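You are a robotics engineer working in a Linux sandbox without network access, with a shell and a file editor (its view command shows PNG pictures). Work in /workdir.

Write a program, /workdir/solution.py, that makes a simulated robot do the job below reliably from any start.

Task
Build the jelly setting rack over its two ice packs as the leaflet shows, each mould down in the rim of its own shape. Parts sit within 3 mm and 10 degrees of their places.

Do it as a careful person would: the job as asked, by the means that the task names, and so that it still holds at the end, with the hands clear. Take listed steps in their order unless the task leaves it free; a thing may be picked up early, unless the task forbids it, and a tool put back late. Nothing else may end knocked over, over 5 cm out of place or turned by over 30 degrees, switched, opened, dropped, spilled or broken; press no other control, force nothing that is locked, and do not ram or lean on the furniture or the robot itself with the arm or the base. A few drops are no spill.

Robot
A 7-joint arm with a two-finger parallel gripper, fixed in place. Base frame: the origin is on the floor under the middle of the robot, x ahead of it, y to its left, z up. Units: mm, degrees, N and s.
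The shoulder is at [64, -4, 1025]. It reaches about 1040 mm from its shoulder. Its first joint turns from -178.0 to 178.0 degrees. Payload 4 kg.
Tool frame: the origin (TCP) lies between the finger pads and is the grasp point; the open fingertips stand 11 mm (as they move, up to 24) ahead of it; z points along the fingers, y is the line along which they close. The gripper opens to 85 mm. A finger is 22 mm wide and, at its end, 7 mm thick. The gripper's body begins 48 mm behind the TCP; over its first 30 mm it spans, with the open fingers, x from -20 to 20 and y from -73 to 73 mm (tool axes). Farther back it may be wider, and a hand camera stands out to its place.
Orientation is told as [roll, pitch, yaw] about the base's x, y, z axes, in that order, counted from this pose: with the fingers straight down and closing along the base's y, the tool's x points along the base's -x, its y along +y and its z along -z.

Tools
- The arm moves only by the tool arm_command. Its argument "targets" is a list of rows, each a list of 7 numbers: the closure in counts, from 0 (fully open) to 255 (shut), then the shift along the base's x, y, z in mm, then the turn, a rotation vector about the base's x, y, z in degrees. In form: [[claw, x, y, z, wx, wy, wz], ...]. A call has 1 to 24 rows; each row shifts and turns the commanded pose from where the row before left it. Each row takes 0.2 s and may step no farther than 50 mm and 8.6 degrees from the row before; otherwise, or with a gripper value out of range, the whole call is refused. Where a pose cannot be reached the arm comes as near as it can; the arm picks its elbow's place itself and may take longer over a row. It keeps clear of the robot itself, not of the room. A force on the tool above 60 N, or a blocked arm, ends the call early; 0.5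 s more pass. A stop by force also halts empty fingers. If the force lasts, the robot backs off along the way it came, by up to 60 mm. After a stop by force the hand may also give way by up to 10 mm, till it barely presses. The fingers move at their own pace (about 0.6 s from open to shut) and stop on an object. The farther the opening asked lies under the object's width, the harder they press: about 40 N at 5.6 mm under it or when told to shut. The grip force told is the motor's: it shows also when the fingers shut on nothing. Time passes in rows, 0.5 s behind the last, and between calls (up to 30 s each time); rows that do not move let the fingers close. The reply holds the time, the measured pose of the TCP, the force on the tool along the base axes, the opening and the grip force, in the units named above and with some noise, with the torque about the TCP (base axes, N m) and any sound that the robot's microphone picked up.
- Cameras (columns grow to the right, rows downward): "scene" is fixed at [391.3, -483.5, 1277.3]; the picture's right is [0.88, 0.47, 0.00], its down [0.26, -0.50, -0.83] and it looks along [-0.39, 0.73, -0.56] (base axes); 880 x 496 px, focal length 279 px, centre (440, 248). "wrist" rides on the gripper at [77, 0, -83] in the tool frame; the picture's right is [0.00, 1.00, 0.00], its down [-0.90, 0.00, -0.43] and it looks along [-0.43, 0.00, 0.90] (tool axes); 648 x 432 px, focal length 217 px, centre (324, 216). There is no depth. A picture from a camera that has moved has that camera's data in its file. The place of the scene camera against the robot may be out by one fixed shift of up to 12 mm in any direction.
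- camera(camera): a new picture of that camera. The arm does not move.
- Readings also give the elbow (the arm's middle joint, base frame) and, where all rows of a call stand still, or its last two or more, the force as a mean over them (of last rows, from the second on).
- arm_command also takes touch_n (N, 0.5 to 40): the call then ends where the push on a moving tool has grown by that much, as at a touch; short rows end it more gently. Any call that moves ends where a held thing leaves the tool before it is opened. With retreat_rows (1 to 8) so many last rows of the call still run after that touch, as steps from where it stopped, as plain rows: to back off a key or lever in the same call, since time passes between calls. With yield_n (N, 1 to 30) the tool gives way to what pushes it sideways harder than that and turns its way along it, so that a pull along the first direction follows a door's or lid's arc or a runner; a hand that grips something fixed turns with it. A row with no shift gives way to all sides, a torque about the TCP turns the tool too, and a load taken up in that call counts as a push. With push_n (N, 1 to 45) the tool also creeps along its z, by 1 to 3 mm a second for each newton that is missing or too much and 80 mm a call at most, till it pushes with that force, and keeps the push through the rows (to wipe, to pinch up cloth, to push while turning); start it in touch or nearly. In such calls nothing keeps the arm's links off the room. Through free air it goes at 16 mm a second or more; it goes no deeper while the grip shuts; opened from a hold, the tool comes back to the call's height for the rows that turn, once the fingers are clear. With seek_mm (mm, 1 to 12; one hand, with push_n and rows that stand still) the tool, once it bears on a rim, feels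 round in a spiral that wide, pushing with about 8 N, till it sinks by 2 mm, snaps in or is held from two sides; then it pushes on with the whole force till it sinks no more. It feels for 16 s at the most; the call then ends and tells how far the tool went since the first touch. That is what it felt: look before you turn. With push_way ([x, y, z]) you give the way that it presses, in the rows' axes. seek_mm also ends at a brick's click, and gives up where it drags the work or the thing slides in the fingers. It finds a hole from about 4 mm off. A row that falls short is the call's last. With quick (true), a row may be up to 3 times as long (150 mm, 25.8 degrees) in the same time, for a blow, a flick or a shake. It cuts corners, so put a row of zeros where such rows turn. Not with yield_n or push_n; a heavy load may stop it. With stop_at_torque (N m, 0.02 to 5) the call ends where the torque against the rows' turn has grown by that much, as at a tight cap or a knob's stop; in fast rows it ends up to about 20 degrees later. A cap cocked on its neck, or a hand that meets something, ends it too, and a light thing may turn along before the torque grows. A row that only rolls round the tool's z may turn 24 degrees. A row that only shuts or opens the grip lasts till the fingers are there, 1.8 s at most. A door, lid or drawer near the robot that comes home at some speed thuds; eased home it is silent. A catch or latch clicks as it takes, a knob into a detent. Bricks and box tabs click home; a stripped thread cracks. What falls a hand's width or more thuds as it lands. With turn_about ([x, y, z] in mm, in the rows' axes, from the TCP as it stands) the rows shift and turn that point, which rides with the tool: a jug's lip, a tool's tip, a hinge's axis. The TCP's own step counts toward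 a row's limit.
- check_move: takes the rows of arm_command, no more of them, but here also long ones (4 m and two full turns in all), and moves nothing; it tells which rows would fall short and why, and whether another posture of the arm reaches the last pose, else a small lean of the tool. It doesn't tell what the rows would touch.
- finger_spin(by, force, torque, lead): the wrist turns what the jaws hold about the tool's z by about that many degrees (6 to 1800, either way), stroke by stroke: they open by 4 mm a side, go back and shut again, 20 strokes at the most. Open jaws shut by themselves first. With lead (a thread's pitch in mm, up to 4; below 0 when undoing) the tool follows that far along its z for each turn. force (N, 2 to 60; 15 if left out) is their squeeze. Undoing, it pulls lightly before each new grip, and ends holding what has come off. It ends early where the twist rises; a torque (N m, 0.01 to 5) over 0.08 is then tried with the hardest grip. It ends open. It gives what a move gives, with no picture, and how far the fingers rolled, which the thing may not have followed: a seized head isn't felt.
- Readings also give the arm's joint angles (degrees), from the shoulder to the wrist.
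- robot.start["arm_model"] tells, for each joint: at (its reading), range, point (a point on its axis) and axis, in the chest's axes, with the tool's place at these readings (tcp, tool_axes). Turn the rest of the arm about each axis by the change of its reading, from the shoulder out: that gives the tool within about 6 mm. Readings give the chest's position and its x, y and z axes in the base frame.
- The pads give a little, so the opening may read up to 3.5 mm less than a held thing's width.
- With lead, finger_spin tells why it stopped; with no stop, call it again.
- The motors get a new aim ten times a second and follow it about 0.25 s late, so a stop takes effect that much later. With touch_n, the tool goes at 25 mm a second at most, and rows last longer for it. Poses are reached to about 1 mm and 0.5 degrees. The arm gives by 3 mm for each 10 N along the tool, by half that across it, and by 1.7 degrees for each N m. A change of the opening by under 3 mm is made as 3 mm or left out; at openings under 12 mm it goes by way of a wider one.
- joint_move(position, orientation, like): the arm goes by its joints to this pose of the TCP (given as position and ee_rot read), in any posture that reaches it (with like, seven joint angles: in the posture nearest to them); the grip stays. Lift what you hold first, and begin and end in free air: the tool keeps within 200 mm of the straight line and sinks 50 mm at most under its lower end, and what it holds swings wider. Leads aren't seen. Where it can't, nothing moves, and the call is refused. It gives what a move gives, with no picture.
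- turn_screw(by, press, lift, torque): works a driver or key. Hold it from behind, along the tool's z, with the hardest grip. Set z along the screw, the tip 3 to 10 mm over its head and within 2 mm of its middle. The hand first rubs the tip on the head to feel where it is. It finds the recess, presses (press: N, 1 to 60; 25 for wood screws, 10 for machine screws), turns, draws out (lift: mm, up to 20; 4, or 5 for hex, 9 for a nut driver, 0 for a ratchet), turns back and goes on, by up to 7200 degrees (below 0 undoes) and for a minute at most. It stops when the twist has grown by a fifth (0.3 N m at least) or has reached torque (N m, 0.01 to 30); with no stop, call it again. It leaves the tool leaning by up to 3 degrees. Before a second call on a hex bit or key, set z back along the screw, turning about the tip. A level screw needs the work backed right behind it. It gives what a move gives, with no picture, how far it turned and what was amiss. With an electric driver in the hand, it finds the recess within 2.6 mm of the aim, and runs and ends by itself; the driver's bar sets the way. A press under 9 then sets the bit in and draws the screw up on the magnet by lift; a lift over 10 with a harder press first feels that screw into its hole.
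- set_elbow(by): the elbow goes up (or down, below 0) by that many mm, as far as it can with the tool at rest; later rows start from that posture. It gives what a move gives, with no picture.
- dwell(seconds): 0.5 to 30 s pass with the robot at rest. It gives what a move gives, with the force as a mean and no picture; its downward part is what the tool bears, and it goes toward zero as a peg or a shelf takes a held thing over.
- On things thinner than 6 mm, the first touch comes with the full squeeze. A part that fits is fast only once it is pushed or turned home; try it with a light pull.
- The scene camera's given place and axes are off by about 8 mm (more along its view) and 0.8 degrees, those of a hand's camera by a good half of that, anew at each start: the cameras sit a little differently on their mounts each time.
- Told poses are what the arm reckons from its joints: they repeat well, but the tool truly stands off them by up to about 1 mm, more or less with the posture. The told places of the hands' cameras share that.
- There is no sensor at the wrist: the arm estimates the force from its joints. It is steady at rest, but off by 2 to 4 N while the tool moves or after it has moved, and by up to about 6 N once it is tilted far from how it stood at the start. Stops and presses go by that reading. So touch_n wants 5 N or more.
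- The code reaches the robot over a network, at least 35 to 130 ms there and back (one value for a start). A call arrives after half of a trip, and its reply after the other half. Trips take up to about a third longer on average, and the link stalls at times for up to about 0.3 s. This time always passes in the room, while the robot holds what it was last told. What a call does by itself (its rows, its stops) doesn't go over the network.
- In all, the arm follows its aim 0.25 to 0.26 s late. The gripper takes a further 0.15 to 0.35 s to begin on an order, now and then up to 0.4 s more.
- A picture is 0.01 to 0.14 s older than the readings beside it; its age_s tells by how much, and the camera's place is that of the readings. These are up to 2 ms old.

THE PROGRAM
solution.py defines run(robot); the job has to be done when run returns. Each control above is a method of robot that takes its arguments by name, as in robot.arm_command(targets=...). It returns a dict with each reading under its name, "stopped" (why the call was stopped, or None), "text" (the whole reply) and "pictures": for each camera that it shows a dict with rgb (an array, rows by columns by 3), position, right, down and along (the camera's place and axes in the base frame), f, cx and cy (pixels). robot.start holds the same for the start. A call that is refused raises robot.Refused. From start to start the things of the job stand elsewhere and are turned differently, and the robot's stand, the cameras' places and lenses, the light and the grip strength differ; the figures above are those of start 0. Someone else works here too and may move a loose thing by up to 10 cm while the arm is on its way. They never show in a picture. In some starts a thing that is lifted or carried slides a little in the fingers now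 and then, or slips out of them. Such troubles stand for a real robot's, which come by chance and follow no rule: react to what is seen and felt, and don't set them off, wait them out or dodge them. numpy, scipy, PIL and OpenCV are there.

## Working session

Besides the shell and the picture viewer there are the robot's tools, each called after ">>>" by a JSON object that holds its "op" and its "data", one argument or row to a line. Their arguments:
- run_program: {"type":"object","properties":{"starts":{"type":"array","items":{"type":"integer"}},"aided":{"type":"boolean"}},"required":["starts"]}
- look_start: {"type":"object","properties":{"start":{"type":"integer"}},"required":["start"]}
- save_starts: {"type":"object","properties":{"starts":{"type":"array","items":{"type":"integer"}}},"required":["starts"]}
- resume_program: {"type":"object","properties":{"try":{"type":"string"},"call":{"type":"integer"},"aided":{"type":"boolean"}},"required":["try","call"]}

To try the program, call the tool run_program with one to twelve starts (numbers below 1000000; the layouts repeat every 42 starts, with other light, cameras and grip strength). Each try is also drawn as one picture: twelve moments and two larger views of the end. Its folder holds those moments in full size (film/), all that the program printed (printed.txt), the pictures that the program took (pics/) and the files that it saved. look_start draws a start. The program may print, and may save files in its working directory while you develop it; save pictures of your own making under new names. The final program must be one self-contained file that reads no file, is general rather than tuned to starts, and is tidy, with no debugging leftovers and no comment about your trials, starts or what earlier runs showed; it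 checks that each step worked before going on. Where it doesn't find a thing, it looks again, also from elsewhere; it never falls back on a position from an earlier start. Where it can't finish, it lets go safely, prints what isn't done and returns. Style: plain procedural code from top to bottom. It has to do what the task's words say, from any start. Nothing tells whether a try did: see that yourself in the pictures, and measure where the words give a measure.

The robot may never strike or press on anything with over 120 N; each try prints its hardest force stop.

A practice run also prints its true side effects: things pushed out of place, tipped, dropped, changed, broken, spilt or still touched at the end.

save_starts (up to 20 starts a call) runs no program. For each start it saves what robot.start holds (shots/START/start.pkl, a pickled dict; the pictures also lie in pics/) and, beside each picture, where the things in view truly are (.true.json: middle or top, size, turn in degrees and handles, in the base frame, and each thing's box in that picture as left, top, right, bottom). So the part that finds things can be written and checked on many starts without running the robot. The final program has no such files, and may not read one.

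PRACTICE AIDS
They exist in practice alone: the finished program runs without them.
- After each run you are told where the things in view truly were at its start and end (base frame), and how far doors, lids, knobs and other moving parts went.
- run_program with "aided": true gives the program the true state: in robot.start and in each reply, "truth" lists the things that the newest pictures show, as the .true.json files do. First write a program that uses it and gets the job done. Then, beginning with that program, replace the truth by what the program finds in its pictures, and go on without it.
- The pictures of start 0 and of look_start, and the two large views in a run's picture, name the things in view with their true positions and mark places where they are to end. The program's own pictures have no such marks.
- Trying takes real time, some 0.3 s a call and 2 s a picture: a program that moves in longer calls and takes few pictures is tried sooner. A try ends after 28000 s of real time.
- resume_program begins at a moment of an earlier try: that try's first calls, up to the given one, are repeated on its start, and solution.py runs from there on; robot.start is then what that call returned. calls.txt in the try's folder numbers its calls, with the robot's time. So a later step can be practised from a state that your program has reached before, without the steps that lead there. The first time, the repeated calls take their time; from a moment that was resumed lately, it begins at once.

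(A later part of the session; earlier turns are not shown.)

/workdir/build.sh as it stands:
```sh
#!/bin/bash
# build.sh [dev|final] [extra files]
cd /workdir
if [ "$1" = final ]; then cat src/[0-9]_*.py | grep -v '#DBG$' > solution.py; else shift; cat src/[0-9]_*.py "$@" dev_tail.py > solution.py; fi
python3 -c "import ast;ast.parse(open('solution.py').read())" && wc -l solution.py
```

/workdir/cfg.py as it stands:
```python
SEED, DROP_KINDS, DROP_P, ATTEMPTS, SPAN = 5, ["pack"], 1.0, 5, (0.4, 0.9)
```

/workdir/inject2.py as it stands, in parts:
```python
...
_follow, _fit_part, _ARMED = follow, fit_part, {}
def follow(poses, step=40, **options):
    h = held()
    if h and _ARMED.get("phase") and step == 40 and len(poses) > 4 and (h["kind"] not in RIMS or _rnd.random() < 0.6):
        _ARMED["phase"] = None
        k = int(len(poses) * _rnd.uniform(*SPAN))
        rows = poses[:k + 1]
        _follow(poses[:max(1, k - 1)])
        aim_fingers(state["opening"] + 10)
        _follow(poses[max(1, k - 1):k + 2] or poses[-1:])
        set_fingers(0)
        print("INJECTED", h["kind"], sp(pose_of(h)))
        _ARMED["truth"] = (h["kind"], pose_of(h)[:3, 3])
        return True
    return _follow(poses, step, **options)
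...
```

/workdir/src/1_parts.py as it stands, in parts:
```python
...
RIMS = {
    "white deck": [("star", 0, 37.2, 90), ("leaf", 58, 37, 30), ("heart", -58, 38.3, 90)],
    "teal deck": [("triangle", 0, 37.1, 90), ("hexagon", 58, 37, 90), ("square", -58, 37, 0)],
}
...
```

>>> {"op": "run_program", "data": {
  "starts": [84,85,86,87,88,89,90,91],
  "aided": true
}}

```text
start 84: the program ran to its end; ended at 244 s after 118 calls; force stops 0; side effects: none; picture: runs/019_start84/film.png
truly, at the start (base frame, mm): ice pan middle [690.0, 289.0, 759.0], turned -92.0 degrees; flat ice pack middle [473.0, 370.0, 753.0], turned -85.0 degrees; flat ice pack middle [479.0, 294.0, 753.0], turned -85.0 degrees; mould deck middle [530.0, 621.0, 761.0], turned -100.0 degrees; deep heart mould middle [563.0, 13.0, 755.0], turned -83.0 degrees; deep heart mould middle [489.0, 4.0, 755.0], turned -83.0 degrees; deep star mould middle [508.0, -145.0, 755.0], turned -83.0 degrees; deep star mould middle [638.0, 22.0, 755.0], turned -83.0 degrees; deep leaf mould middle [655.0, -126.0, 755.0], turned -83.0 degrees; deep leaf mould middle [580.0, -136.0, 755.0], turned -83.0 degrees; mould deck middle [684.0, 595.0, 761.0], turned -100.0 degrees; deep square mould middle [720.0, -43.0, 755.0], turned -83.0 degrees; deep square mould middle [646.0, -52.0, 755.0], turned -83.0 degrees; deep triangle mould middle [501.0, -70.0, 755.0], turned -83.0 degrees; deep triangle mould middle [715.0, 32.0, 755.0], turned -83.0 degrees; deep hexagon mould middle [571.0, -61.0, 755.0], turned -83.0 degrees
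truly, at the end (base frame, mm): ice pan middle [690.0, 289.0, 759.0], turned -92.0 degrees; flat ice pack middle [688.0, 248.0, 755.0], turned -92.0 degrees; flat ice pack middle [692.0, 332.0, 755.0], turned -93.0 degrees; mould deck middle [530.0, 621.0, 761.0], turned -100.0 degrees; deep heart mould middle [563.0, 13.0, 755.0], turned -83.0 degrees; deep heart mould middle [489.0, 4.0, 755.0], turned -83.0 degrees; deep star mould middle [508.0, -145.0, 755.0], turned -83.0 degrees; deep star mould middle [638.0, 22.0, 755.0], turned -83.0 degrees; deep leaf mould middle [655.0, -126.0, 755.0], turned -83.0 degrees; deep leaf mould middle [580.0, -136.0, 755.0], turned -83.0 degrees; mould deck middle [684.0, 595.0, 761.0], turned -100.0 degrees; deep square mould middle [720.0, -43.0, 755.0], turned -83.0 degrees; deep square mould middle [646.0, -52.0, 755.0], turned -83.0 degrees; deep triangle mould middle [501.0, -70.0, 755.0], turned -83.0 degrees; deep triangle mould middle [715.0, 32.0, 755.0], turned -83.0 degrees; deep hexagon mould middle [571.0, -61.0, 755.0], turned -83.0 degrees
Setback: the hand was stopped on its way.
The pack has slipped out of the fingers.
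Setback: the hand was stopped on its way.
The pack has slipped out of the fingers.
The rack is built.

start 85: the program ran to its end; ended at 246 s after 119 calls; force stops 0; side effects: none; picture: runs/019_start85/film.png
truly, at the start (base frame, mm): ice pan middle [535.0, 265.0, 759.0], turned -88.0 degrees; flat ice pack middle [380.0, 358.0, 753.0], turned -90.0 degrees; flat ice pack middle [380.0, 282.0, 753.0], turned -90.0 degrees; mould deck middle [437.0, 617.0, 761.0], turned -95.0 degrees; deep heart mould middle [474.0, 32.0, 755.0], turned -86.0 degrees; deep heart mould middle [399.0, 26.0, 755.0], turned -86.0 degrees; deep star mould middle [410.0, -124.0, 755.0], turned -86.0 degrees; deep star mould middle [549.0, 37.0, 755.0], turned -86.0 degrees; deep leaf mould middle [558.0, -113.0, 755.0], turned -86.0 degrees; deep leaf mould middle [483.0, -118.0, 755.0], turned -86.0 degrees; mould deck middle [592.0, 604.0, 761.0], turned -95.0 degrees; deep square mould middle [628.0, -33.0, 755.0], turned -86.0 degrees; deep square mould middle [553.0, -38.0, 755.0], turned -86.0 degrees; deep triangle mould middle [408.0, -48.0, 755.0], turned -86.0 degrees; deep triangle mould middle [627.0, 43.0, 755.0], turned -86.0 degrees; deep hexagon mould middle [478.0, -43.0, 755.0], turned -86.0 degrees
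truly, at the end (base frame, mm): ice pan middle [535.0, 265.0, 759.0], turned -88.0 degrees; flat ice pack middle [537.0, 224.0, 755.0], turned -87.0 degrees; flat ice pack middle [535.0, 308.0, 755.0], turned -88.0 degrees; mould deck middle [437.0, 617.0, 761.0], turned -95.0 degrees; deep heart mould middle [474.0, 32.0, 755.0], turned -86.0 degrees; deep heart mould middle [399.0, 26.0, 755.0], turned -86.0 degrees; deep star mould middle [410.0, -124.0, 755.0], turned -86.0 degrees; deep star mould middle [549.0, 37.0, 755.0], turned -86.0 degrees; deep leaf mould middle [558.0, -113.0, 755.0], turned -86.0 degrees; deep leaf mould middle [483.0, -118.0, 755.0], turned -86.0 degrees; mould deck middle [592.0, 604.0, 761.0], turned -95.0 degrees; deep square mould middle [628.0, -33.0, 755.0], turned -86.0 degrees; deep square mould middle [553.0, -38.0, 755.0], turned -86.0 degrees; deep triangle mould middle [408.0, -48.0, 755.0], turned -86.0 degrees; deep triangle mould middle [627.0, 43.0, 755.0], turned -86.0 degrees; deep hexagon mould middle [478.0, -43.0, 755.0], turned -86.0 degrees
Setback: the hand was stopped on its way.
The pack has slipped out of the fingers.
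Setback: the hand was stopped on its way.
The pack has slipped out of the fingers.
The rack is built.

start 86: the program ran to its end; ended at 248 s after 132 calls; force stops 0; side effects: none; picture: runs/019_start86/film.png
truly, at the start (base frame, mm): ice pan middle [694.0, 302.0, 759.0], turned 90.0 degrees; flat ice pack middle [468.0, 419.0, 753.0], turned -86.0 degrees; flat ice pack middle [473.0, 343.0, 753.0], turned -86.0 degrees; mould deck middle [496.0, 652.0, 761.0], turned -92.0 degrees; deep heart mould middle [579.0, 78.0, 755.0], turned -92.0 degrees; deep heart mould middle [504.0, 80.0, 755.0], turned -92.0 degrees; deep star mould middle [501.0, -70.0, 755.0], turned -92.0 degrees; deep star mould middle [655.0, 76.0, 755.0], turned -92.0 degrees; deep leaf mould middle [649.0, -74.0, 755.0], turned -92.0 degrees; deep leaf mould middle [574.0, -72.0, 755.0], turned -92.0 degrees; mould deck middle [652.0, 647.0, 761.0], turned -92.0 degrees; deep square mould middle [726.0, -1.0, 755.0], turned -92.0 degrees; deep square mould middle [651.0, 1.0, 755.0], turned -92.0 degrees; deep triangle mould middle [506.0, 5.0, 755.0], turned -92.0 degrees; deep triangle mould middle [732.0, 74.0, 755.0], turned -92.0 degrees; deep hexagon mould middle [576.0, 3.0, 755.0], turned -92.0 degrees
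truly, at the end (base frame, mm): ice pan middle [648.0, 381.0, 759.0], turned 96.0 degrees; flat ice pack middle [653.0, 339.0, 755.0], turned -84.0 degrees; flat ice pack middle [644.0, 423.0, 755.0], turned -84.0 degrees; mould deck middle [496.0, 652.0, 761.0], turned -92.0 degrees; deep heart mould middle [579.0, 78.0, 755.0], turned -92.0 degrees; deep heart mould middle [504.0, 80.0, 755.0], turned -92.0 degrees; deep star mould middle [501.0, -70.0, 755.0], turned -92.0 degrees; deep star mould middle [655.0, 76.0, 755.0], turned -92.0 degrees; deep leaf mould middle [649.0, -74.0, 755.0], turned -92.0 degrees; deep leaf mould middle [574.0, -72.0, 755.0], turned -92.0 degrees; mould deck middle [652.0, 647.0, 761.0], turned -92.0 degrees; deep square mould middle [726.0, -1.0, 755.0], turned -92.0 degrees; deep square mould middle [651.0, 1.0, 755.0], turned -92.0 degrees; deep triangle mould middle [506.0, 5.0, 755.0], turned -92.0 degrees; deep triangle mould middle [732.0, 74.0, 755.0], turned -92.0 degrees; deep hexagon mould middle [576.0, 3.0, 755.0], turned -92.0 degrees
Setback: the hand was stopped on its way.
The pack has slipped out of the fingers.
Setback: the hand was stopped on its way.
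The pack has slipped out of the fingers.
The rack is built.

start 87: the program ran to its end; ended at 232 s after 120 calls; force stops 0; side effects: none; picture: runs/019_start87/film.png
truly, at the start (base frame, mm): ice pan middle [671.0, 285.0, 759.0], turned -99.0 degrees; flat ice pack middle [493.0, 363.0, 753.0], turned -91.0 degrees; flat ice pack middle [491.0, 287.0, 753.0], turned -91.0 degrees; mould deck middle [526.0, 580.0, 761.0], turned -93.0 degrees; deep heart mould middle [566.0, 12.0, 755.0], turned -84.0 degrees; deep heart mould middle [492.0, 4.0, 755.0], turned -84.0 degrees; deep star mould middle [509.0, -145.0, 755.0], turned -84.0 degrees; deep star mould middle [641.0, 20.0, 755.0], turned -84.0 degrees; deep leaf mould middle [656.0, -129.0, 755.0], turned -84.0 degrees; deep leaf mould middle [582.0, -137.0, 755.0], turned -84.0 degrees; mould deck middle [681.0, 572.0, 761.0], turned -93.0 degrees; deep square mould middle [722.0, -46.0, 755.0], turned -84.0 degrees; deep square mould middle [648.0, -54.0, 755.0], turned -84.0 degrees; deep triangle mould middle [503.0, -70.0, 755.0], turned -84.0 degrees; deep triangle mould middle [718.0, 29.0, 755.0], turned -84.0 degrees; deep hexagon mould middle [573.0, -62.0, 755.0], turned -84.0 degrees
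truly, at the end (base frame, mm): ice pan middle [671.0, 285.0, 759.0], turned -99.0 degrees; flat ice pack middle [665.0, 243.0, 755.0], turned -99.0 degrees; flat ice pack middle [677.0, 326.0, 755.0], turned -99.0 degrees; mould deck middle [526.0, 580.0, 761.0], turned -93.0 degrees; deep heart mould middle [566.0, 12.0, 755.0], turned -84.0 degrees; deep heart mould middle [492.0, 4.0, 755.0], turned -84.0 degrees; deep star mould middle [509.0, -145.0, 755.0], turned -84.0 degrees; deep star mould middle [641.0, 20.0, 755.0], turned -84.0 degrees; deep leaf mould middle [656.0, -129.0, 755.0], turned -84.0 degrees; deep leaf mould middle [582.0, -137.0, 755.0], turned -84.0 degrees; mould deck middle [681.0, 572.0, 761.0], turned -93.0 degrees; deep square mould middle [722.0, -46.0, 755.0], turned -84.0 degrees; deep square mould middle [648.0, -54.0, 755.0], turned -84.0 degrees; deep triangle mould middle [503.0, -70.0, 755.0], turned -84.0 degrees; deep triangle mould middle [718.0, 29.0, 755.0], turned -84.0 degrees; deep hexagon mould middle [573.0, -62.0, 755.0], turned -84.0 degrees
Setback: the hand was stopped on its way.
The pack has slipped out of the fingers.
Setback: the hand was stopped on its way.
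The pack has slipped out of the fingers.
The rack is built.

start 88: the program ran to its end; ended at 231 s after 118 calls; force stops 0; side effects: none; picture: runs/019_start88/film.png
truly, at the start (base frame, mm): ice pan middle [668.0, 314.0, 759.0], turned -103.0 degrees; flat ice pack middle [490.0, 414.0, 753.0], turned -94.0 degrees; flat ice pack middle [486.0, 338.0, 753.0], turned -94.0 degrees; mould deck middle [525.0, 646.0, 761.0], turned -85.0 degrees; deep heart mould middle [579.0, 84.0, 755.0], turned -94.0 degrees; deep heart mould middle [505.0, 90.0, 755.0], turned -94.0 degrees; deep star mould middle [493.0, -60.0, 755.0], turned -94.0 degrees; deep star mould middle [654.0, 78.0, 755.0], turned -94.0 degrees; deep leaf mould middle [641.0, -71.0, 755.0], turned -94.0 degrees; deep leaf mould middle [566.0, -65.0, 755.0], turned -94.0 degrees; mould deck middle [680.0, 660.0, 761.0], turned -85.0 degrees; deep square mould middle [722.0, -2.0, 755.0], turned -94.0 degrees; deep square mould middle [647.0, 4.0, 755.0], turned -94.0 degrees; deep triangle mould middle [502.0, 15.0, 755.0], turned -94.0 degrees; deep triangle mould middle [732.0, 73.0, 755.0], turned -94.0 degrees; deep hexagon mould middle [572.0, 10.0, 755.0], turned -94.0 degrees
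truly, at the end (base frame, mm): ice pan middle [668.0, 314.0, 759.0], turned -103.0 degrees; flat ice pack middle [659.0, 273.0, 755.0], turned -103.0 degrees; flat ice pack middle [678.0, 354.0, 755.0], turned -103.0 degrees; mould deck middle [525.0, 646.0, 761.0], turned -85.0 degrees; deep heart mould middle [579.0, 84.0, 755.0], turned -94.0 degrees; deep heart mould middle [505.0, 90.0, 755.0], turned -94.0 degrees; deep star mould middle [493.0, -60.0, 755.0], turned -94.0 degrees; deep star mould middle [654.0, 78.0, 755.0], turned -94.0 degrees; deep leaf mould middle [641.0, -71.0, 755.0], turned -94.0 degrees; deep leaf mould middle [566.0, -65.0, 755.0], turned -94.0 degrees; mould deck middle [680.0, 660.0, 761.0], turned -85.0 degrees; deep square mould middle [722.0, -2.0, 755.0], turned -94.0 degrees; deep square mould middle [647.0, 4.0, 755.0], turned -94.0 degrees; deep triangle mould middle [502.0, 15.0, 755.0], turned -94.0 degrees; deep triangle mould middle [732.0, 73.0, 755.0], turned -94.0 degrees; deep hexagon mould middle [572.0, 10.0, 755.0], turned -94.0 degrees
Setback: the hand was stopped on its way.
The pack has slipped out of the fingers.
Setback: the hand was stopped on its way.
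The pack has slipped out of the fingers.
The rack is built.

start 89: the program ran to its end; ended at 234 s after 118 calls; force stops 0; side effects: none; picture: runs/019_start89/film.png
truly, at the start (base frame, mm): ice pan middle [686.0, 294.0, 759.0], turned -92.0 degrees; flat ice pack middle [500.0, 366.0, 753.0], turned -89.0 degrees; flat ice pack middle [501.0, 290.0, 753.0], turned -89.0 degrees; mould deck middle [529.0, 584.0, 761.0], turned -88.0 degrees; deep heart mould middle [576.0, 41.0, 755.0], turned -95.0 degrees; deep heart mould middle [502.0, 47.0, 755.0], turned -95.0 degrees; deep star mould middle [489.0, -103.0, 755.0], turned -95.0 degrees; deep star mould middle [651.0, 34.0, 755.0], turned -95.0 degrees; deep leaf mould middle [637.0, -115.0, 755.0], turned -95.0 degrees; deep leaf mould middle [562.0, -109.0, 755.0], turned -95.0 degrees; mould deck middle [684.0, 590.0, 761.0], turned -88.0 degrees; deep square mould middle [718.0, -47.0, 755.0], turned -95.0 degrees; deep square mould middle [643.0, -41.0, 755.0], turned -95.0 degrees; deep triangle mould middle [498.0, -28.0, 755.0], turned -95.0 degrees; deep triangle mould middle [729.0, 27.0, 755.0], turned -95.0 degrees; deep hexagon mould middle [569.0, -34.0, 755.0], turned -95.0 degrees
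truly, at the end (base frame, mm): ice pan middle [686.0, 294.0, 759.0], turned -92.0 degrees; flat ice pack middle [686.0, 253.0, 755.0], turned -92.0 degrees; flat ice pack middle [689.0, 337.0, 755.0], turned -92.0 degrees; mould deck middle [529.0, 584.0, 761.0], turned -88.0 degrees; deep heart mould middle [576.0, 41.0, 755.0], turned -95.0 degrees; deep heart mould middle [502.0, 47.0, 755.0], turned -95.0 degrees; deep star mould middle [489.0, -103.0, 755.0], turned -95.0 degrees; deep star mould middle [651.0, 34.0, 755.0], turned -95.0 degrees; deep leaf mould middle [637.0, -115.0, 755.0], turned -95.0 degrees; deep leaf mould middle [562.0, -109.0, 755.0], turned -95.0 degrees; mould deck middle [684.0, 590.0, 761.0], turned -88.0 degrees; deep square mould middle [718.0, -47.0, 755.0], turned -95.0 degrees; deep square mould middle [643.0, -41.0, 755.0], turned -95.0 degrees; deep triangle mould middle [498.0, -28.0, 755.0], turned -95.0 degrees; deep triangle mould middle [729.0, 27.0, 755.0], turned -95.0 degrees; deep hexagon mould middle [569.0, -34.0, 755.0], turned -95.0 degrees
Setback: the hand was stopped on its way.
The pack has slipped out of the fingers.
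Setback: the hand was stopped on its way.
The pack has slipped out of the fingers.
The rack is built.

start 90: the program ran to its end; ended at 242 s after 120 calls; force stops 0; side effects: none; picture: runs/019_start90/film.png
truly, at the start (base frame, mm): ice pan middle [632.0, 273.0, 759.0], turned -84.0 degrees; flat ice pack middle [454.0, 364.0, 753.0], turned -93.0 degrees; flat ice pack middle [449.0, 288.0, 753.0], turned -93.0 degrees; mould deck middle [441.0, 605.0, 761.0], turned -91.0 degrees; deep heart mould middle [527.0, 40.0, 755.0], turned -93.0 degrees; deep heart mould middle [452.0, 44.0, 755.0], turned -93.0 degrees; deep star mould middle [445.0, -106.0, 755.0], turned -93.0 degrees; deep star mould middle [602.0, 36.0, 755.0], turned -93.0 degrees; deep leaf mould middle [593.0, -114.0, 755.0], turned -93.0 degrees; deep leaf mould middle [518.0, -110.0, 755.0], turned -93.0 degrees; mould deck middle [597.0, 603.0, 761.0], turned -91.0 degrees; deep square mould middle [672.0, -42.0, 755.0], turned -93.0 degrees; deep square mould middle [597.0, -39.0, 755.0], turned -93.0 degrees; deep triangle mould middle [451.0, -31.0, 755.0], turned -93.0 degrees; deep triangle mould middle [680.0, 32.0, 755.0], turned -93.0 degrees; deep hexagon mould middle [522.0, -35.0, 755.0], turned -93.0 degrees
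truly, at the end (base frame, mm): ice pan middle [632.0, 273.0, 759.0], turned -84.0 degrees; flat ice pack middle [637.0, 230.0, 755.0], turned -84.0 degrees; flat ice pack middle [629.0, 315.0, 755.0], turned -85.0 degrees; mould deck middle [441.0, 605.0, 761.0], turned -91.0 degrees; deep heart mould middle [527.0, 40.0, 755.0], turned -93.0 degrees; deep heart mould middle [452.0, 44.0, 755.0], turned -93.0 degrees; deep star mould middle [445.0, -106.0, 755.0], turned -93.0 degrees; deep star mould middle [602.0, 36.0, 755.0], turned -93.0 degrees; deep leaf mould middle [593.0, -114.0, 755.0], turned -93.0 degrees; deep leaf mould middle [518.0, -110.0, 755.0], turned -93.0 degrees; mould deck middle [597.0, 603.0, 761.0], turned -91.0 degrees; deep square mould middle [672.0, -42.0, 755.0], turned -93.0 degrees; deep square mould middle [597.0, -39.0, 755.0], turned -93.0 degrees; deep triangle mould middle [451.0, -31.0, 755.0], turned -93.0 degrees; deep triangle mould middle [680.0, 32.0, 755.0], turned -93.0 degrees; deep hexagon mould middle [522.0, -35.0, 755.0], turned -93.0 degrees
Setback: the hand was stopped on its way.
The pack has slipped out of the fingers.
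Setback: the hand was stopped on its way.
The pack has slipped out of the fingers.
The rack is built.

start 91: the program ran to its end; ended at 277 s after 137 calls; force stops 0; side effects: none; picture: runs/019_start91/film.png
truly, at the start (base frame, mm): ice pan middle [701.0, 218.0, 759.0], turned -85.0 degrees; flat ice pack middle [530.0, 308.0, 753.0], turned -90.0 degrees; flat ice pack middle [530.0, 232.0, 753.0], turned -90.0 degrees; mould deck middle [571.0, 518.0, 761.0], turned -87.0 degrees; deep heart mould middle [624.0, -37.0, 755.0], turned -88.0 degrees; deep heart mould middle [549.0, -40.0, 755.0], turned -88.0 degrees; deep star mould middle [556.0, -190.0, 755.0], turned -88.0 degrees; deep star mould middle [699.0, -34.0, 755.0], turned -88.0 degrees; deep leaf mould middle [704.0, -184.0, 755.0], turned -88.0 degrees; deep leaf mould middle [629.0, -187.0, 755.0], turned -88.0 degrees; mould deck middle [727.0, 527.0, 761.0], turned -87.0 degrees; deep square mould middle [776.0, -106.0, 755.0], turned -88.0 degrees; deep square mould middle [701.0, -109.0, 755.0], turned -88.0 degrees; deep triangle mould middle [555.0, -115.0, 755.0], turned -88.0 degrees; deep triangle mould middle [777.0, -31.0, 755.0], turned -88.0 degrees; deep hexagon mould middle [626.0, -112.0, 755.0], turned -88.0 degrees
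truly, at the end (base frame, mm): ice pan middle [701.0, 218.0, 759.0], turned -85.0 degrees; flat ice pack middle [705.0, 176.0, 755.0], turned -86.0 degrees; flat ice pack middle [699.0, 261.0, 755.0], turned -86.0 degrees; mould deck middle [571.0, 518.0, 761.0], turned -87.0 degrees; deep heart mould middle [624.0, -37.0, 755.0], turned -88.0 degrees; deep heart mould middle [549.0, -40.0, 755.0], turned -88.0 degrees; deep star mould middle [556.0, -190.0, 755.0], turned -88.0 degrees; deep star mould middle [699.0, -34.0, 755.0], turned -88.0 degrees; deep leaf mould middle [704.0, -184.0, 755.0], turned -88.0 degrees; deep leaf mould middle [629.0, -187.0, 755.0], turned -88.0 degrees; mould deck middle [727.0, 527.0, 761.0], turned -87.0 degrees; deep square mould middle [776.0, -106.0, 755.0], turned -88.0 degrees; deep square mould middle [701.0, -109.0, 755.0], turned -88.0 degrees; deep triangle mould middle [555.0, -115.0, 755.0], turned -88.0 degrees; deep triangle mould middle [777.0, -31.0, 755.0], turned -88.0 degrees; deep hexagon mould middle [626.0, -112.0, 755.0], turned -88.0 degrees
Setback: the hand was stopped on its way.
The pack has slipped out of the fingers.
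Setback: the fingers came down on something at the pack.
Setback: the hand was stopped on its way.
The pack has slipped out of the fingers.
The rack is built.
```

```bash
cd /workdir; for d in runs/019_*; do echo == $d; grep -E "LANDED|SEARCH|GAVE|by colour|gripped|lowered|CHECK" $d/log.txt | sed -E 's/ +/ /g; s/\[[-0-9. ]+\] \[[-0-9. ]+\]$//' | cut -c1-110 | tr '\n' ';' | sed 's/LANDED pack/\n  LANDED/g'; echo; done
```

```text
== runs/019_start84
 gripped left 0.5 width 50.0; by colour pack [592. 310. 751.] (590.6 314.9 760.9 y-92.7 t33.9) 0.94; SEARCH pack (590.9 314.4 761.5 y-93.0 t34.8) q 0.94;
  LANDED [664. 327. 800.] [([473.0, 370.0, 753.0], 0), ([586.0, 315.0, 769.0], 34)]; gripped left -0.0 width 50.3; lowered left 0.6 ; CHECK pack [ 0.4 0.1 -0.5] turn -0.3 tilt 0.0 q 0.92 15; gripped left -0.4 width 50.0; SEARCH pack (584.2 300.7 760.5 y81.5 t32.3) q 0.93;
  LANDED [664. 261. 800.] [([579.0, 302.0, 768.0], 32), ([692.0, 332.0, 755.0], 0)]; gripped left 0.2 width 50.0; lowered left 0.8 ; CHECK pack [ 0.5 0.5 -0.6] turn -0.1 tilt 0.0 q 0.90 24;
== runs/019_start85
 gripped left 0.2 width 50.2; SEARCH pack (398.1 292.9 751.2 y89.8 t12.8) q 0.94;
  LANDED [508. 303. 801.] [([380.0, 358.0, 753.0], 0), ([397.0, 293.0, 760.0], 12)]; gripped left 0.7 width 50.2; lowered left -0.0 ; CHECK pack [ 0.1 -0.6 -0.8] turn -0.3 tilt 0.1 q 0.92 15; gripped left -0.9 width 50.2; SEARCH pack (413.9 300.5 753.4 y90.1 t16.1) q 0.93;
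  LANDED [470. 281. 800.] [([411.0, 300.0, 762.0], 15), ([535.0, 308.0, 755.0], 0)]; gripped left -0.1 width 50.2; lowered left 0.5 ; CHECK pack [ 0.4 0.1 -0.4] turn 0.2 tilt 0.1 q 0.93 24;
== runs/019_start86
 gripped left -0.2 width 50.1; SEARCH pack (535.9 358.8 739.3 y97.4 t0.0) q 0.90;
  LANDED [638. 344. 800.] [([435.0, 419.0, 753.0], 0), ([536.0, 358.0, 750.0], 0)]; gripped left -0.6 width 50.1; lowered left -0.2 ; CHECK pack [ 0.4 -0.9 -0.4] turn 0.1 tilt 0.0 q 0.91 18; gripped left 0.4 width 50.1; SEARCH pack (542.9 358.3 760.0 y112.6 t30.5) q 0.98;
  LANDED [598. 359. 800.] [([538.0, 357.0, 769.0], 30), ([644.0, 423.0, 755.0], 0)]; gripped left -0.3 width 50.1; lowered left -0.3 ; CHECK pack [-0.4 -0.1 -0.5] turn 0.1 tilt 0.0 q 0.92 28;
== runs/019_start87
 gripped left 0.4 width 50.0; SEARCH pack (519.8 294.9 752.8 y88.5 t14.1) q 0.95;
  LANDED [570. 304. 800.] [([493.0, 363.0, 753.0], 0), ([518.0, 295.0, 762.0], 14)]; gripped left -0.5 width 50.0; lowered left 0.1 ; CHECK pack [ 0.4 0.3 -0.9] turn -0.0 tilt 0.0 q 0.94 15; gripped left -0.4 width 50.0; SEARCH pack (554.9 311.4 753.8 y88.7 t21.1) q 0.89;
  LANDED [615. 278. 800.] [([559.0, 311.0, 763.0], 21), ([677.0, 327.0, 755.0], 0)]; gripped left -0.7 width 50.0; lowered left -0.1 ; CHECK pack [ 0.3 -0.2 -0.1] turn -0.5 tilt 0.0 q 0.94 24;
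== runs/019_start88
 gripped left -0.0 width 50.2; SEARCH pack (654.0 359.5 748.7 y78.7 t5.1) q 0.89;
  LANDED [677. 355. 800.] [([490.0, 414.0, 753.0], 0), ([655.0, 359.0, 759.0], 6)]; gripped left -1.2 width 50.2; lowered left 1.2 ; CHECK pack [ 0.1 -0.5 -0.7] turn -0.5 tilt 0.1 q 0.92 15; gripped left 0.5 width 50.2; SEARCH pack (640.8 293.8 750.3 y76.7 t0.0) q 0.93;
  LANDED [659. 273. 800.] [([641.0, 294.0, 761.0], 0), ([678.0, 354.0, 755.0], 0)]; gripped left -0.3 width 50.2; lowered left 0.8 ; CHECK pack [ 0.6 -0.3 -0.3] turn -0.2 tilt 0.1 q 0.91 24;
== runs/019_start89
 gripped left -0.1 width 50.0; SEARCH pack (663.9 333.0 750.0 y85.6 t0.0) q 0.96;
  LANDED [688. 336. 799.] [([500.0, 366.0, 753.0], 0), ([663.0, 332.0, 761.0], 0)]; gripped left 0.3 width 50.0; lowered left 0.3 ; CHECK pack [ 0.3 -0.6 -0.2] turn -0.1 tilt 0.0 q 0.94 15; gripped left 0.4 width 50.0; SEARCH pack (537.1 337.5 753.0 y90.9 t15.5) q 0.97;
  LANDED [594. 310. 799.] [([534.0, 337.0, 763.0], 15), ([689.0, 337.0, 755.0], 0)]; gripped left -0.2 width 50.0; lowered left 1.1 ; CHECK pack [ 0.8 -0.8 0.1] turn -0.4 tilt 0.1 q 0.92 24;
== runs/019_start90
 gripped left -0.7 width 50.2; by colour pack [548. 297. 764.] (546.8 302.1 769.4 y91.0 t47.2) 0.95; SEARCH pack (546.7 301.8 769.0 y90.9 t47.4) q 0.95;
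  LANDED [602. 310. 800.] [([454.0, 364.0, 753.0], 0), ([540.0, 301.0, 777.0], 48)]; gripped left -0.3 width 50.2; lowered left 0.2 ; CHECK pack [ 0.2 0. -0.8] turn -0.5 tilt 0.0 q 0.93 15; gripped left 0.2 width 50.2; SEARCH pack (614.8 254.7 750.1 y83.4 t0.0) q 0.95;
  LANDED [636. 230. 800.] [([615.0, 255.0, 761.0], 0), ([629.0, 315.0, 755.0], 0)]; gripped left 1.4 width 75.2; lowered left -0.9 ; CHECK pack [ 0.3 -0.7 -1.3] turn -0.5 tilt 0.1 q 0.92 24;
== runs/019_start91
 gripped left -0.2 width 50.1; SEARCH pack (534.7 244.2 742.9 y90.0 t0.1) q 0.95;
  LANDED [671. 254. 800.] [([530.0, 308.0, 753.0], 0), ([534.0, 245.0, 753.0], 0)]; SEARCH pack (534.4 244.2 743.2 y90.0 t0.1) q 0.96; gripped left 0.5 width 74.7; lowered left 0.2 ; CHECK pack [ 1.4 -0.6 0.5] turn -0.5 tilt 0.0 q 0.82 20; gripped left -0.3 width 50.1; SEARCH pack (567.4 282.9 753.4 y90.7 t16.3) q 0.97;
  LANDED [618. 242. 800.] [([564.0, 284.0, 763.0], 15), ([699.0, 261.0, 755.0], 0)]; gripped left -0.5 width 50.1; lowered left 0.5 ; CHECK pack [-0.2 -0.1 -0.5] turn -0.6 tilt 0.0 q 0.95 29;
```

```bash
cd /workdir; python3 - <<'E'
s=open('inject2.py').read()
s=s.replace('''    if h and _ARMED.get("phase") and step == 40 and len(poses) > 4 and (h["kind"] not in RIMS or _rnd.random() < 0.6):
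''','''    _ARMED["n"] = _ARMED.get("n", 0) + bool(h and step == 40 and len(poses) > 4) if h else 0
    if h and _ARMED.get("phase") and step == 40 and len(poses) > 4 and (h["kind"] not in RIMS or _ARMED["n"] > 1 or _rnd.random() < FIRST):
''')
open('inject2.py','w').write(s)
E
echo 'SEED, DROP_KINDS, DROP_P, ATTEMPTS, SPAN, FIRST = 7, ["white deck", "teal deck"], 1.0, 6, (0.5, 1.0), 0.25' > cfg.py; ./build.sh dev cfg.py inject2.py
```

```text
1448 solution.py
```

>>> {"op": "run_program", "data": {
  "starts": [92,93,94,95,96,97],
  "aided": true
}}

```text
start 92: the program ran to its end; ended at 900 s after 527 calls; force stops 0; side effects: none; picture: runs/020_start92/film.png
truly, at the start (base frame, mm): ice pan middle [712.0, 272.0, 759.0], turned -79.0 degrees; flat ice pack middle [516.0, 369.0, 753.0], turned -85.0 degrees; flat ice pack middle [522.0, 294.0, 753.0], turned -85.0 degrees; mould deck middle [587.0, 612.0, 761.0], turned -93.0 degrees; deep heart mould middle [623.0, 13.0, 755.0], turned -86.0 degrees; deep heart mould middle [548.0, 8.0, 755.0], turned -86.0 degrees; deep star mould middle [559.0, -142.0, 755.0], turned -86.0 degrees; deep star mould middle [699.0, 18.0, 755.0], turned -86.0 degrees; deep leaf mould middle [707.0, -132.0, 755.0], turned -86.0 degrees; deep leaf mould middle [632.0, -137.0, 755.0], turned -86.0 degrees; mould deck middle [743.0, 604.0, 761.0], turned -93.0 degrees; deep square mould middle [777.0, -52.0, 755.0], turned -86.0 degrees; deep square mould middle [702.0, -57.0, 755.0], turned -86.0 degrees; deep triangle mould middle [557.0, -66.0, 755.0], turned -86.0 degrees; deep triangle mould middle [776.0, 24.0, 755.0], turned -86.0 degrees; deep hexagon mould middle [627.0, -62.0, 755.0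], turned -86.0 degrees
truly, at the end (base frame, mm): ice pan middle [712.0, 272.0, 759.0], turned -79.0 degrees; mould deck middle [713.0, 272.0, 786.0], turned -79.0 degrees; deep heart mould middle [686.0, 209.0, 783.0], turned 102.0 degrees; deep star mould middle [679.0, 264.0, 783.0], turned -115.0 degrees; deep leaf mould middle [666.0, 321.0, 783.0], turned -79.0 degrees; deep leaf mould middle [761.0, 221.0, 783.0], turned -76.0 degrees; mould deck middle [714.0, 272.0, 846.0], turned -79.0 degrees; deep square mould middle [690.0, 208.0, 843.0], turned -79.0 degrees; deep square mould middle [740.0, 337.0, 843.0], turned -79.0 degrees; deep triangle mould middle [679.0, 270.0, 843.0], turned -19.0 degrees; deep triangle mould middle [755.0, 280.0, 843.0], turned -79.0 degrees; deep hexagon mould middle [667.0, 322.0, 843.0], turned -79.0 degrees; deep hexagon mould middle [763.0, 222.0, 843.0], turned -79.0 degrees; rack leg middle [786.0, 186.0, 803.0], turned -104.0 degrees; rack leg middle [691.0, 116.0, 749.0], turned 177.0 degrees; rack leg middle [749.0, 378.0, 803.0], turned -75.0 degrees
Setback: the hand was stopped on its way.
The white deck has slipped out of the fingers.
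Setback: the hand was stopped on its way.
The teal deck has slipped out of the fingers.
The rack is built.

start 93: the program ran to its end; ended at 913 s after 524 calls; force stops 0; side effects: none; picture: runs/020_start93/film.png
truly, at the start (base frame, mm): ice pan middle [730.0, 272.0, 759.0], turned -89.0 degrees; flat ice pack middle [553.0, 361.0, 753.0], turned -96.0 degrees; flat ice pack middle [545.0, 286.0, 753.0], turned -96.0 degrees; mould deck middle [568.0, 583.0, 761.0], turned -92.0 degrees; deep heart mould middle [620.0, 32.0, 755.0], turned -88.0 degrees; deep heart mould middle [545.0, 29.0, 755.0], turned -88.0 degrees; deep star mould middle [551.0, -121.0, 755.0], turned -88.0 degrees; deep star mould middle [695.0, 34.0, 755.0], turned -88.0 degrees; deep leaf mould middle [699.0, -115.0, 755.0], turned -88.0 degrees; deep leaf mould middle [624.0, -118.0, 755.0], turned -88.0 degrees; mould deck middle [724.0, 576.0, 761.0], turned -92.0 degrees; deep square mould middle [771.0, -38.0, 755.0], turned -88.0 degrees; deep square mould middle [696.0, -40.0, 755.0], turned -88.0 degrees; deep triangle mould middle [551.0, -46.0, 755.0], turned -88.0 degrees; deep triangle mould middle [773.0, 37.0, 755.0], turned -88.0 degrees; deep hexagon mould middle [621.0, -43.0, 755.0], turned -88.0 degrees
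truly, at the end (base frame, mm): ice pan middle [730.0, 272.0, 759.0], turned -89.0 degrees; mould deck middle [732.0, 272.0, 786.0], turned -89.0 degrees; deep heart mould middle [696.0, 214.0, 783.0], turned 91.0 degrees; deep star mould middle [697.0, 272.0, 783.0], turned -53.0 degrees; deep leaf mould middle [695.0, 330.0, 783.0], turned -89.0 degrees; mould deck middle [733.0, 272.0, 846.0], turned -89.0 degrees; deep square mould middle [770.0, 330.0, 843.0], turned -89.0 degrees; deep square mould middle [697.0, 213.0, 843.0], turned -89.0 degrees; deep triangle mould middle [698.0, 275.0, 843.0], turned -29.0 degrees; deep triangle mould middle [774.0, 272.0, 843.0], turned -87.0 degrees; deep hexagon mould middle [695.0, 329.0, 843.0], turned -89.0 degrees; deep hexagon mould middle [771.0, 215.0, 843.0], turned -89.0 degrees; rack leg middle [789.0, 175.0, 803.0], turned -95.0 degrees; rack leg middle [676.0, 370.0, 803.0], turned -95.0 degrees; rack leg middle [786.0, 371.0, 803.0], turned -94.0 degrees; rack leg middle [679.0, 173.0, 803.0], turned -95.0 degrees
Setback: the hand was stopped on its way.
The white deck has slipped out of the fingers.
Setback: the hand was stopped on its way.
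The teal deck has slipped out of the fingers.
The rack is built.

start 94: the program ran to its end; ended at 1189 s after 581 calls; force stops 0; side effects: none; picture: runs/020_start94/film.png
truly, at the start (base frame, mm): ice pan middle [576.0, 311.0, 759.0], turned -98.0 degrees; flat ice pack middle [388.0, 413.0, 753.0], turned -94.0 degrees; flat ice pack middle [383.0, 337.0, 753.0], turned -94.0 degrees; mould deck middle [430.0, 651.0, 761.0], turned -84.0 degrees; deep heart mould middle [469.0, 106.0, 755.0], turned -91.0 degrees; deep heart mould middle [394.0, 108.0, 755.0], turned -91.0 degrees; deep star mould middle [390.0, -43.0, 755.0], turned -91.0 degrees; deep star mould middle [544.0, 104.0, 755.0], turned -91.0 degrees; deep leaf mould middle [538.0, -46.0, 755.0], turned -91.0 degrees; deep leaf mould middle [463.0, -44.0, 755.0], turned -91.0 degrees; mould deck middle [585.0, 668.0, 761.0], turned -84.0 degrees; deep square mould middle [615.0, 27.0, 755.0], turned -91.0 degrees; deep square mould middle [540.0, 29.0, 755.0], turned -91.0 degrees; deep triangle mould middle [395.0, 33.0, 755.0], turned -91.0 degrees; deep triangle mould middle [622.0, 102.0, 755.0], turned -91.0 degrees; deep hexagon mould middle [465.0, 31.0, 755.0], turned -91.0 degrees
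truly, at the end (base frame, mm): ice pan middle [576.0, 311.0, 759.0], turned -98.0 degrees; mould deck middle [577.0, 311.0, 786.0], turned -98.0 degrees; mould deck middle [576.0, 311.0, 822.0], turned -97.0 degrees; deep square mould middle [615.0, 27.0, 755.0], turned -91.0 degrees; deep square mould middle [540.0, 29.0, 755.0], turned -91.0 degrees; deep triangle mould middle [395.0, 33.0, 755.0], turned -91.0 degrees; deep triangle mould middle [622.0, 102.0, 755.0], turned -91.0 degrees; deep hexagon mould middle [465.0, 31.0, 755.0], turned -91.0 degrees; deep hexagon mould middle [613.0, -48.0, 755.0], turned -91.0 degrees; rack leg middle [442.0, 209.0, 749.0], turned 167.0 degrees; rack leg middle [492.0, 474.0, 749.0], turned 138.0 degrees; rack leg middle [587.0, 210.0, 784.0], turned -95.0 degrees; shapes tray middle [503.0, 30.0, 748.0], turned -91.0 degrees; leaflet middle [803.0, 277.0, 873.0], turned -89.0 degrees; ice tray middle [367.0, 328.0, 748.0], turned -93.0 degrees
Setback: the hand was stopped on its way.
The white deck has slipped out of the fingers.
Setback: the jaws missed the leaf.
Setback: the hand was stopped on its way.
The teal deck has slipped out of the fingers.
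Setback: the teal deck does not sit in its place.
Setback: the teal deck can't be found.
Setback: the teal deck has slipped.
The teal deck has slipped out of the fingers.
Setback: the teal deck does not sit in its place.
Setback: the teal deck does not sit in its place.
Not done: the teal deck could not be put in its place. Not in place: teal deck, square, square, triangle, triangle, hexagon, hexagon.

start 95: the program ran to its end; ended at 1000 s after 571 calls; force stops 0; side effects: none; picture: runs/020_start95/film.png
truly, at the start (base frame, mm): ice pan middle [643.0, 337.0, 759.0], turned -79.0 degrees; flat ice pack middle [457.0, 419.0, 753.0], turned -94.0 degrees; flat ice pack middle [452.0, 343.0, 753.0], turned -94.0 degrees; mould deck middle [472.0, 668.0, 761.0], turned -93.0 degrees; deep heart mould middle [523.0, 92.0, 755.0], turned -93.0 degrees; deep heart mould middle [448.0, 96.0, 755.0], turned -93.0 degrees; deep star mould middle [440.0, -54.0, 755.0], turned -93.0 degrees; deep star mould middle [598.0, 87.0, 755.0], turned -93.0 degrees; deep leaf mould middle [588.0, -62.0, 755.0], turned -93.0 degrees; deep leaf mould middle [513.0, -58.0, 755.0], turned -93.0 degrees; mould deck middle [627.0, 660.0, 761.0], turned -93.0 degrees; deep square mould middle [667.0, 9.0, 755.0], turned -93.0 degrees; deep square mould middle [592.0, 13.0, 755.0], turned -93.0 degrees; deep triangle mould middle [447.0, 21.0, 755.0], turned -93.0 degrees; deep triangle mould middle [676.0, 83.0, 755.0], turned -93.0 degrees; deep hexagon mould middle [517.0, 17.0, 755.0], turned -93.0 degrees
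truly, at the end (base frame, mm): ice pan middle [644.0, 337.0, 759.0], turned -79.0 degrees; mould deck middle [642.0, 337.0, 786.0], turned -79.0 degrees; deep heart mould middle [617.0, 273.0, 783.0], turned 101.0 degrees; deep star mould middle [609.0, 330.0, 783.0], turned -115.0 degrees; deep leaf mould middle [596.0, 388.0, 783.0], turned -79.0 degrees; mould deck middle [642.0, 338.0, 846.0], turned -79.0 degrees; deep square mould middle [617.0, 274.0, 843.0], turned -79.0 degrees; deep square mould middle [668.0, 402.0, 843.0], turned -169.0 degrees; deep triangle mould middle [608.0, 335.0, 843.0], turned -19.0 degrees; deep triangle mould middle [684.0, 345.0, 843.0], turned -79.0 degrees; deep hexagon mould middle [690.0, 289.0, 843.0], turned -79.0 degrees; deep hexagon mould middle [596.0, 388.0, 843.0], turned -79.0 degrees; rack leg middle [607.0, 231.0, 803.0], turned -84.0 degrees; rack leg middle [678.0, 444.0, 803.0], turned -85.0 degrees; rack leg middle [715.0, 251.0, 803.0], turned -84.0 degrees; shapes tray middle [555.0, 15.0, 748.0], turned -93.0 degrees
Setback: the hand was stopped on its way.
The white deck has slipped out of the fingers.
Setback: the hand was stopped on its way.
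The teal deck has slipped out of the fingers.
Setback: the teal deck does not sit in its place.
The rack is built.

start 96: the program ran to its end; ended at 863 s after 515 calls; force stops 0; side effects: none; picture: runs/020_start96/film.png
truly, at the start (base frame, mm): ice pan middle [597.0, 325.0, 759.0], turned -91.0 degrees; flat ice pack middle [413.0, 419.0, 753.0], turned -88.0 degrees; flat ice pack middle [416.0, 343.0, 753.0], turned -88.0 degrees; mould deck middle [491.0, 671.0, 761.0], turned -91.0 degrees; deep heart mould middle [528.0, 88.0, 755.0], turned -93.0 degrees; deep heart mould middle [453.0, 92.0, 755.0], turned -93.0 degrees; deep star mould middle [446.0, -58.0, 755.0], turned -93.0 degrees; deep star mould middle [603.0, 84.0, 755.0], turned -93.0 degrees; deep leaf mould middle [594.0, -66.0, 755.0], turned -93.0 degrees; deep leaf mould middle [519.0, -62.0, 755.0], turned -93.0 degrees; mould deck middle [647.0, 668.0, 761.0], turned -91.0 degrees; deep square mould middle [673.0, 6.0, 755.0], turned -93.0 degrees; deep square mould middle [598.0, 9.0, 755.0], turned -93.0 degrees; deep triangle mould middle [452.0, 17.0, 755.0], turned -93.0 degrees; deep triangle mould middle [681.0, 80.0, 755.0], turned -93.0 degrees; deep hexagon mould middle [523.0, 13.0, 755.0], turned -93.0 degrees
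truly, at the end (base frame, mm): ice pan middle [597.0, 325.0, 759.0], turned -91.0 degrees; mould deck middle [598.0, 324.0, 786.0], turned -90.0 degrees; deep heart mould middle [561.0, 267.0, 783.0], turned 89.0 degrees; deep star mould middle [563.0, 325.0, 783.0], turned -55.0 degrees; deep leaf mould middle [562.0, 383.0, 783.0], turned -90.0 degrees; mould deck middle [599.0, 324.0, 846.0], turned -91.0 degrees; deep square mould middle [562.0, 266.0, 843.0], turned -90.0 degrees; deep square mould middle [638.0, 382.0, 843.0], turned -91.0 degrees; deep triangle mould middle [563.0, 328.0, 843.0], turned -31.0 degrees; deep triangle mould middle [641.0, 324.0, 843.0], turned -91.0 degrees; deep hexagon mould middle [636.0, 266.0, 843.0], turned -91.0 degrees; deep hexagon mould middle [562.0, 383.0, 843.0], turned -90.0 degrees; rack leg middle [543.0, 227.0, 803.0], turned -89.0 degrees; rack leg middle [653.0, 225.0, 803.0], turned -89.0 degrees; rack leg middle [544.0, 423.0, 803.0], turned -89.0 degrees; rack leg middle [655.0, 422.0, 803.0], turned -88.0 degrees
Setback: the hand was stopped on its way.
The white deck has slipped out of the fingers.
Setback: the hand was stopped on its way.
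The teal deck has slipped out of the fingers.
The rack is built.

start 97: the program ran to its end; ended at 875 s after 527 calls; force stops 0; side effects: none; picture: runs/020_start97/film.png
truly, at the start (base frame, mm): ice pan middle [627.0, 175.0, 759.0], turned -77.0 degrees; flat ice pack middle [439.0, 261.0, 753.0], turned -87.0 degrees; flat ice pack middle [443.0, 185.0, 753.0], turned -87.0 degrees; mould deck middle [459.0, 505.0, 761.0], turned -93.0 degrees; deep heart mould middle [521.0, -91.0, 755.0], turned -89.0 degrees; deep heart mould middle [446.0, -92.0, 755.0], turned -89.0 degrees; deep star mould middle [450.0, -242.0, 755.0], turned -89.0 degrees; deep star mould middle [596.0, -89.0, 755.0], turned -89.0 degrees; deep leaf mould middle [598.0, -239.0, 755.0], turned -89.0 degrees; deep leaf mould middle [523.0, -241.0, 755.0], turned -89.0 degrees; mould deck middle [614.0, 496.0, 761.0], turned -93.0 degrees; deep square mould middle [671.0, -162.0, 755.0], turned -89.0 degrees; deep square mould middle [596.0, -164.0, 755.0], turned -89.0 degrees; deep triangle mould middle [451.0, -167.0, 755.0], turned -89.0 degrees; deep triangle mould middle [674.0, -87.0, 755.0], turned -89.0 degrees; deep hexagon mould middle [521.0, -166.0, 755.0], turned -89.0 degrees
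truly, at the end (base frame, mm): ice pan middle [627.0, 175.0, 759.0], turned -77.0 degrees; mould deck middle [628.0, 176.0, 786.0], turned -77.0 degrees; deep heart mould middle [604.0, 110.0, 783.0], turned 102.0 degrees; deep star mould middle [594.0, 169.0, 783.0], turned -40.0 degrees; deep leaf mould middle [580.0, 224.0, 783.0], turned -81.0 degrees; deep leaf mould middle [676.0, 128.0, 783.0], turned -76.0 degrees; mould deck middle [629.0, 176.0, 846.0], turned -77.0 degrees; deep square mould middle [607.0, 112.0, 843.0], turned -77.0 degrees; deep square mould middle [652.0, 240.0, 843.0], turned -77.0 degrees; deep triangle mould middle [595.0, 172.0, 843.0], turned -17.0 degrees; deep triangle mould middle [669.0, 186.0, 843.0], turned -77.0 degrees; deep hexagon mould middle [678.0, 128.0, 843.0], turned -77.0 degrees; deep hexagon mould middle [581.0, 224.0, 843.0], turned -77.0 degrees; rack leg middle [574.0, 354.0, 749.0], turned 84.0 degrees; rack leg middle [597.0, 68.0, 803.0], turned -73.0 degrees; rack leg middle [660.0, 283.0, 803.0], turned -74.0 degrees
Setback: the hand was stopped on its way.
The white deck has slipped out of the fingers.
Setback: the hand was stopped on its way.
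The teal deck has slipped out of the fingers.
The rack is built.
```

```bash
cd /workdir; for s in 92 94 95 97; do echo == $s; awk '/STEP teal/{f=1} f' runs/020_start$s/log.txt | grep -E "INJECTED|LANDED|SEARCH|GAVE|Setback|CHECK teal|lowered" | sed -E 's/ +/ /g' | cut -c1-130 | head -18; done; grep -B8 "missed the leaf" runs/020_start94/log.txt | cut -c1-150
```

```text
== 92
INJECTED teal deck (714.4 272.9 863.6 y101.0 t0.4)
Setback: the hand was stopped on its way.
 SEARCH teal deck (684.3 277.1 816.2 y97.1 t13.3) q 0.72
LANDED teal deck [714. 273. 864.] [([713.0, 272.0, 786.0], 0), ([684.0, 273.0, 833.0], 13)]
 lowered left 1.2 [0. 0.3 1.2] [ 0. -0.2 -0.4]
 CHECK teal deck [-0.4 -0.8 1.1] turn 0.1 tilt 0.1 q 0.72 81
 lowered left 0.3 [0. 0. 0.3] [ 0.1 -0.1 -0.4]
 lowered left -0.5 [-0.5 0.2 -0.5] [-0. -0.2 -0.2]
 lowered left 0.7 [ 0.6 -0.1 0.7] [-0.1 -0.2 -0.1]
 lowered left 0.7 [-0.4 0.2 0.7] [ 0.1 0.1 -0. ]
 lowered left 0.6 [-0.1 1.1 0.6] [ 0.2 -0.2 -0.2]
 lowered left -1.7 [-0.2 -0.2 -1.7] [-0.3 0.2 -0. ]
== 94
INJECTED teal deck (574.2 310.1 864.5 y81.9 t0.3)
Setback: the hand was stopped on its way.
 SEARCH teal deck (518.8 266.5 796.9 y76.4 t9.1) q 0.81
LANDED teal deck [574. 310. 864.] [([577.0, 311.0, 786.0], 0), ([517.0, 268.0, 814.0], 9)]
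 lowered left -0.5 [ 0.1 0.1 -0.5] [-0.3 -0.2 -0.1]
 CHECK teal deck [-0.3 -0.8 6.8] turn -0.5 tilt 2.1 q -0.23 82
 CHECK teal deck [ 0.1 -1.2 6. ] turn -0.1 tilt 1.4 q -0.20 82
Setback: the teal deck does not sit in its place.
Setback: the teal deck can't be found.
 SEARCH teal deck (454.4 322.6 774.2 y83.2 t17.9) q 0.60
Setback: the teal deck has slipped.
 SEARCH teal deck (440.2 325.6 766.1 y89.8 t11.9) q 0.82
 lowered left -1.0 [ 0.2 -0.3 -1. ] [ 0. 0.2 -0.2]
 CHECK teal deck [-0.1 1. -1. ] turn 0.5 tilt 0.0 q -0.08 116
 CHECK teal deck [ 0.3 0.9 -1.3] turn 0.3 tilt 0.0 q -0.16 116
Setback: the teal deck does not sit in its place.
 SEARCH teal deck (574.9 309.9 804.9 y82.9 t0.2) q 0.85
 CHECK teal deck [0.4 1.7 4. ] turn 0.4 tilt 5.5 q -0.12 124
== 95
INJECTED teal deck (591.6 359.5 863.1 y99.9 t0.0)
Setback: the hand was stopped on its way.
 SEARCH teal deck (525.3 383.1 776.1 y93.7 t20.2) q 0.68
LANDED teal deck [592. 359. 863.] [([642.0, 337.0, 786.0], 0), ([520.0, 381.0, 794.0], 21)]
 lowered left -0.2 [-0.8 0.4 -0.2] [-0.3 -0.2 -0.1]
 CHECK teal deck [ 1.4 2. -0.3] turn -0.9 tilt 0.1 q 0.64 79
 CHECK teal deck [ 1.5 2.2 -0.2] turn -1.1 tilt 0.2 q 0.67 79
Setback: the teal deck does not sit in its place.
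 SEARCH teal deck (640.5 338.3 827.5 y100.8 t0.2) q 0.79
 CHECK teal deck [ 1.6 2.1 -0.1] turn -1.1 tilt 0.2 q 0.73 87
 lowered left -1.1 [-0.1 0.3 -1.1] [-0.1 0.2 -0.1]
 CHECK teal deck [ 0.5 -0.1 -0.1] turn 0.1 tilt 0.3 q 0.69 92
 lowered left -0.4 [ 0.8 -0.6 -0.4] [-0. -0.3 0.2]
 lowered left -0.7 [-0.2 0.1 -0.7] [-0.1 -0.3 0.2]
 lowered left -0.7 [ 0.1 0.4 -0.7] [-0. 0.2 -0.1]
 lowered left -1.7 [-0. 1.1 -1.7] [ 0. -0.1 0.1]
 lowered left -0.7 [-0.3 0.1 -0.7] [-0.2 0.3 -0. ]
 lowered left -0.2 [ 0.1 0. -0.2] [ 0.2 -0.1 -0.1]
== 97
INJECTED teal deck (602.8 185.1 866.0 y102.1 t0.2)
Setback: the hand was stopped on its way.
 SEARCH teal deck (514.4 175.8 773.5 y109.6 t21.0) q 0.62
LANDED teal deck [603. 185. 866.] [([628.0, 176.0, 786.0], 0), ([507.0, 175.0, 790.0], 21)]
 lowered left 0.4 [0.5 0.6 0.4] [-0.2 0.1 0.2]
 CHECK teal deck [-0.1 -1.2 0.5] turn 0.2 tilt 0.3 q 0.64 81
 lowered left -0.4 [-0.3 0.3 -0.4] [-0.1 0.2 -0.3]
 lowered left -1.3 [ 0.5 -0.2 -1.3] [-0.3 0.3 0.4]
 lowered left 0.0 [0.4 0.4 0. ] [-0.1 0.1 -0.1]
 lowered left -1.7 [ 0.3 0.2 -1.7] [-0. 0. -0.]
 lowered left 0.0 [-0.1 0.1 0. ] [-0.1 -0.2 0.2]
 lowered left -0.2 [ 0.7 0.2 -0.2] [ 0.1 -0.2 0.1]
    refit white deck (575.2 310.7 768.9 y82.0 t0.0) -> (575.2 310.5 768.5 y82.0 t0.1) q 0.74 [36, 37]
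  CHECK leaf [ 0.4 -0.9 -1. ] turn -0.2 tilt 0.0 q 0.97 36
STEP leaf (603.7 248.0 771.9 y-68.0 t0.0)
  plan leaf cost 0.5 width 32.2 slack 14.0
    travel [535.8 -45.6 818.4] [-61.   5.   0.] reach 475 miss 0.9 [-1.9, 36.9, 1.3, 101.5, 5.7, 38.7, -62.6]
    refit leaf (536.4 -46.6 743.9 y118.6 t0.0) -> (536.7 -46.2 743.9 y118.4 t0.0) q 0.95 [38]
    refit hexagon (611.1 -48.7 743.9 y-1.6 t0.0) -> (611.5 -48.2 743.6 y-1.6 t0.0) q 0.95 [38]
    gripped left 0.4 width 0.0
Setback: the jaws missed the leaf.
```

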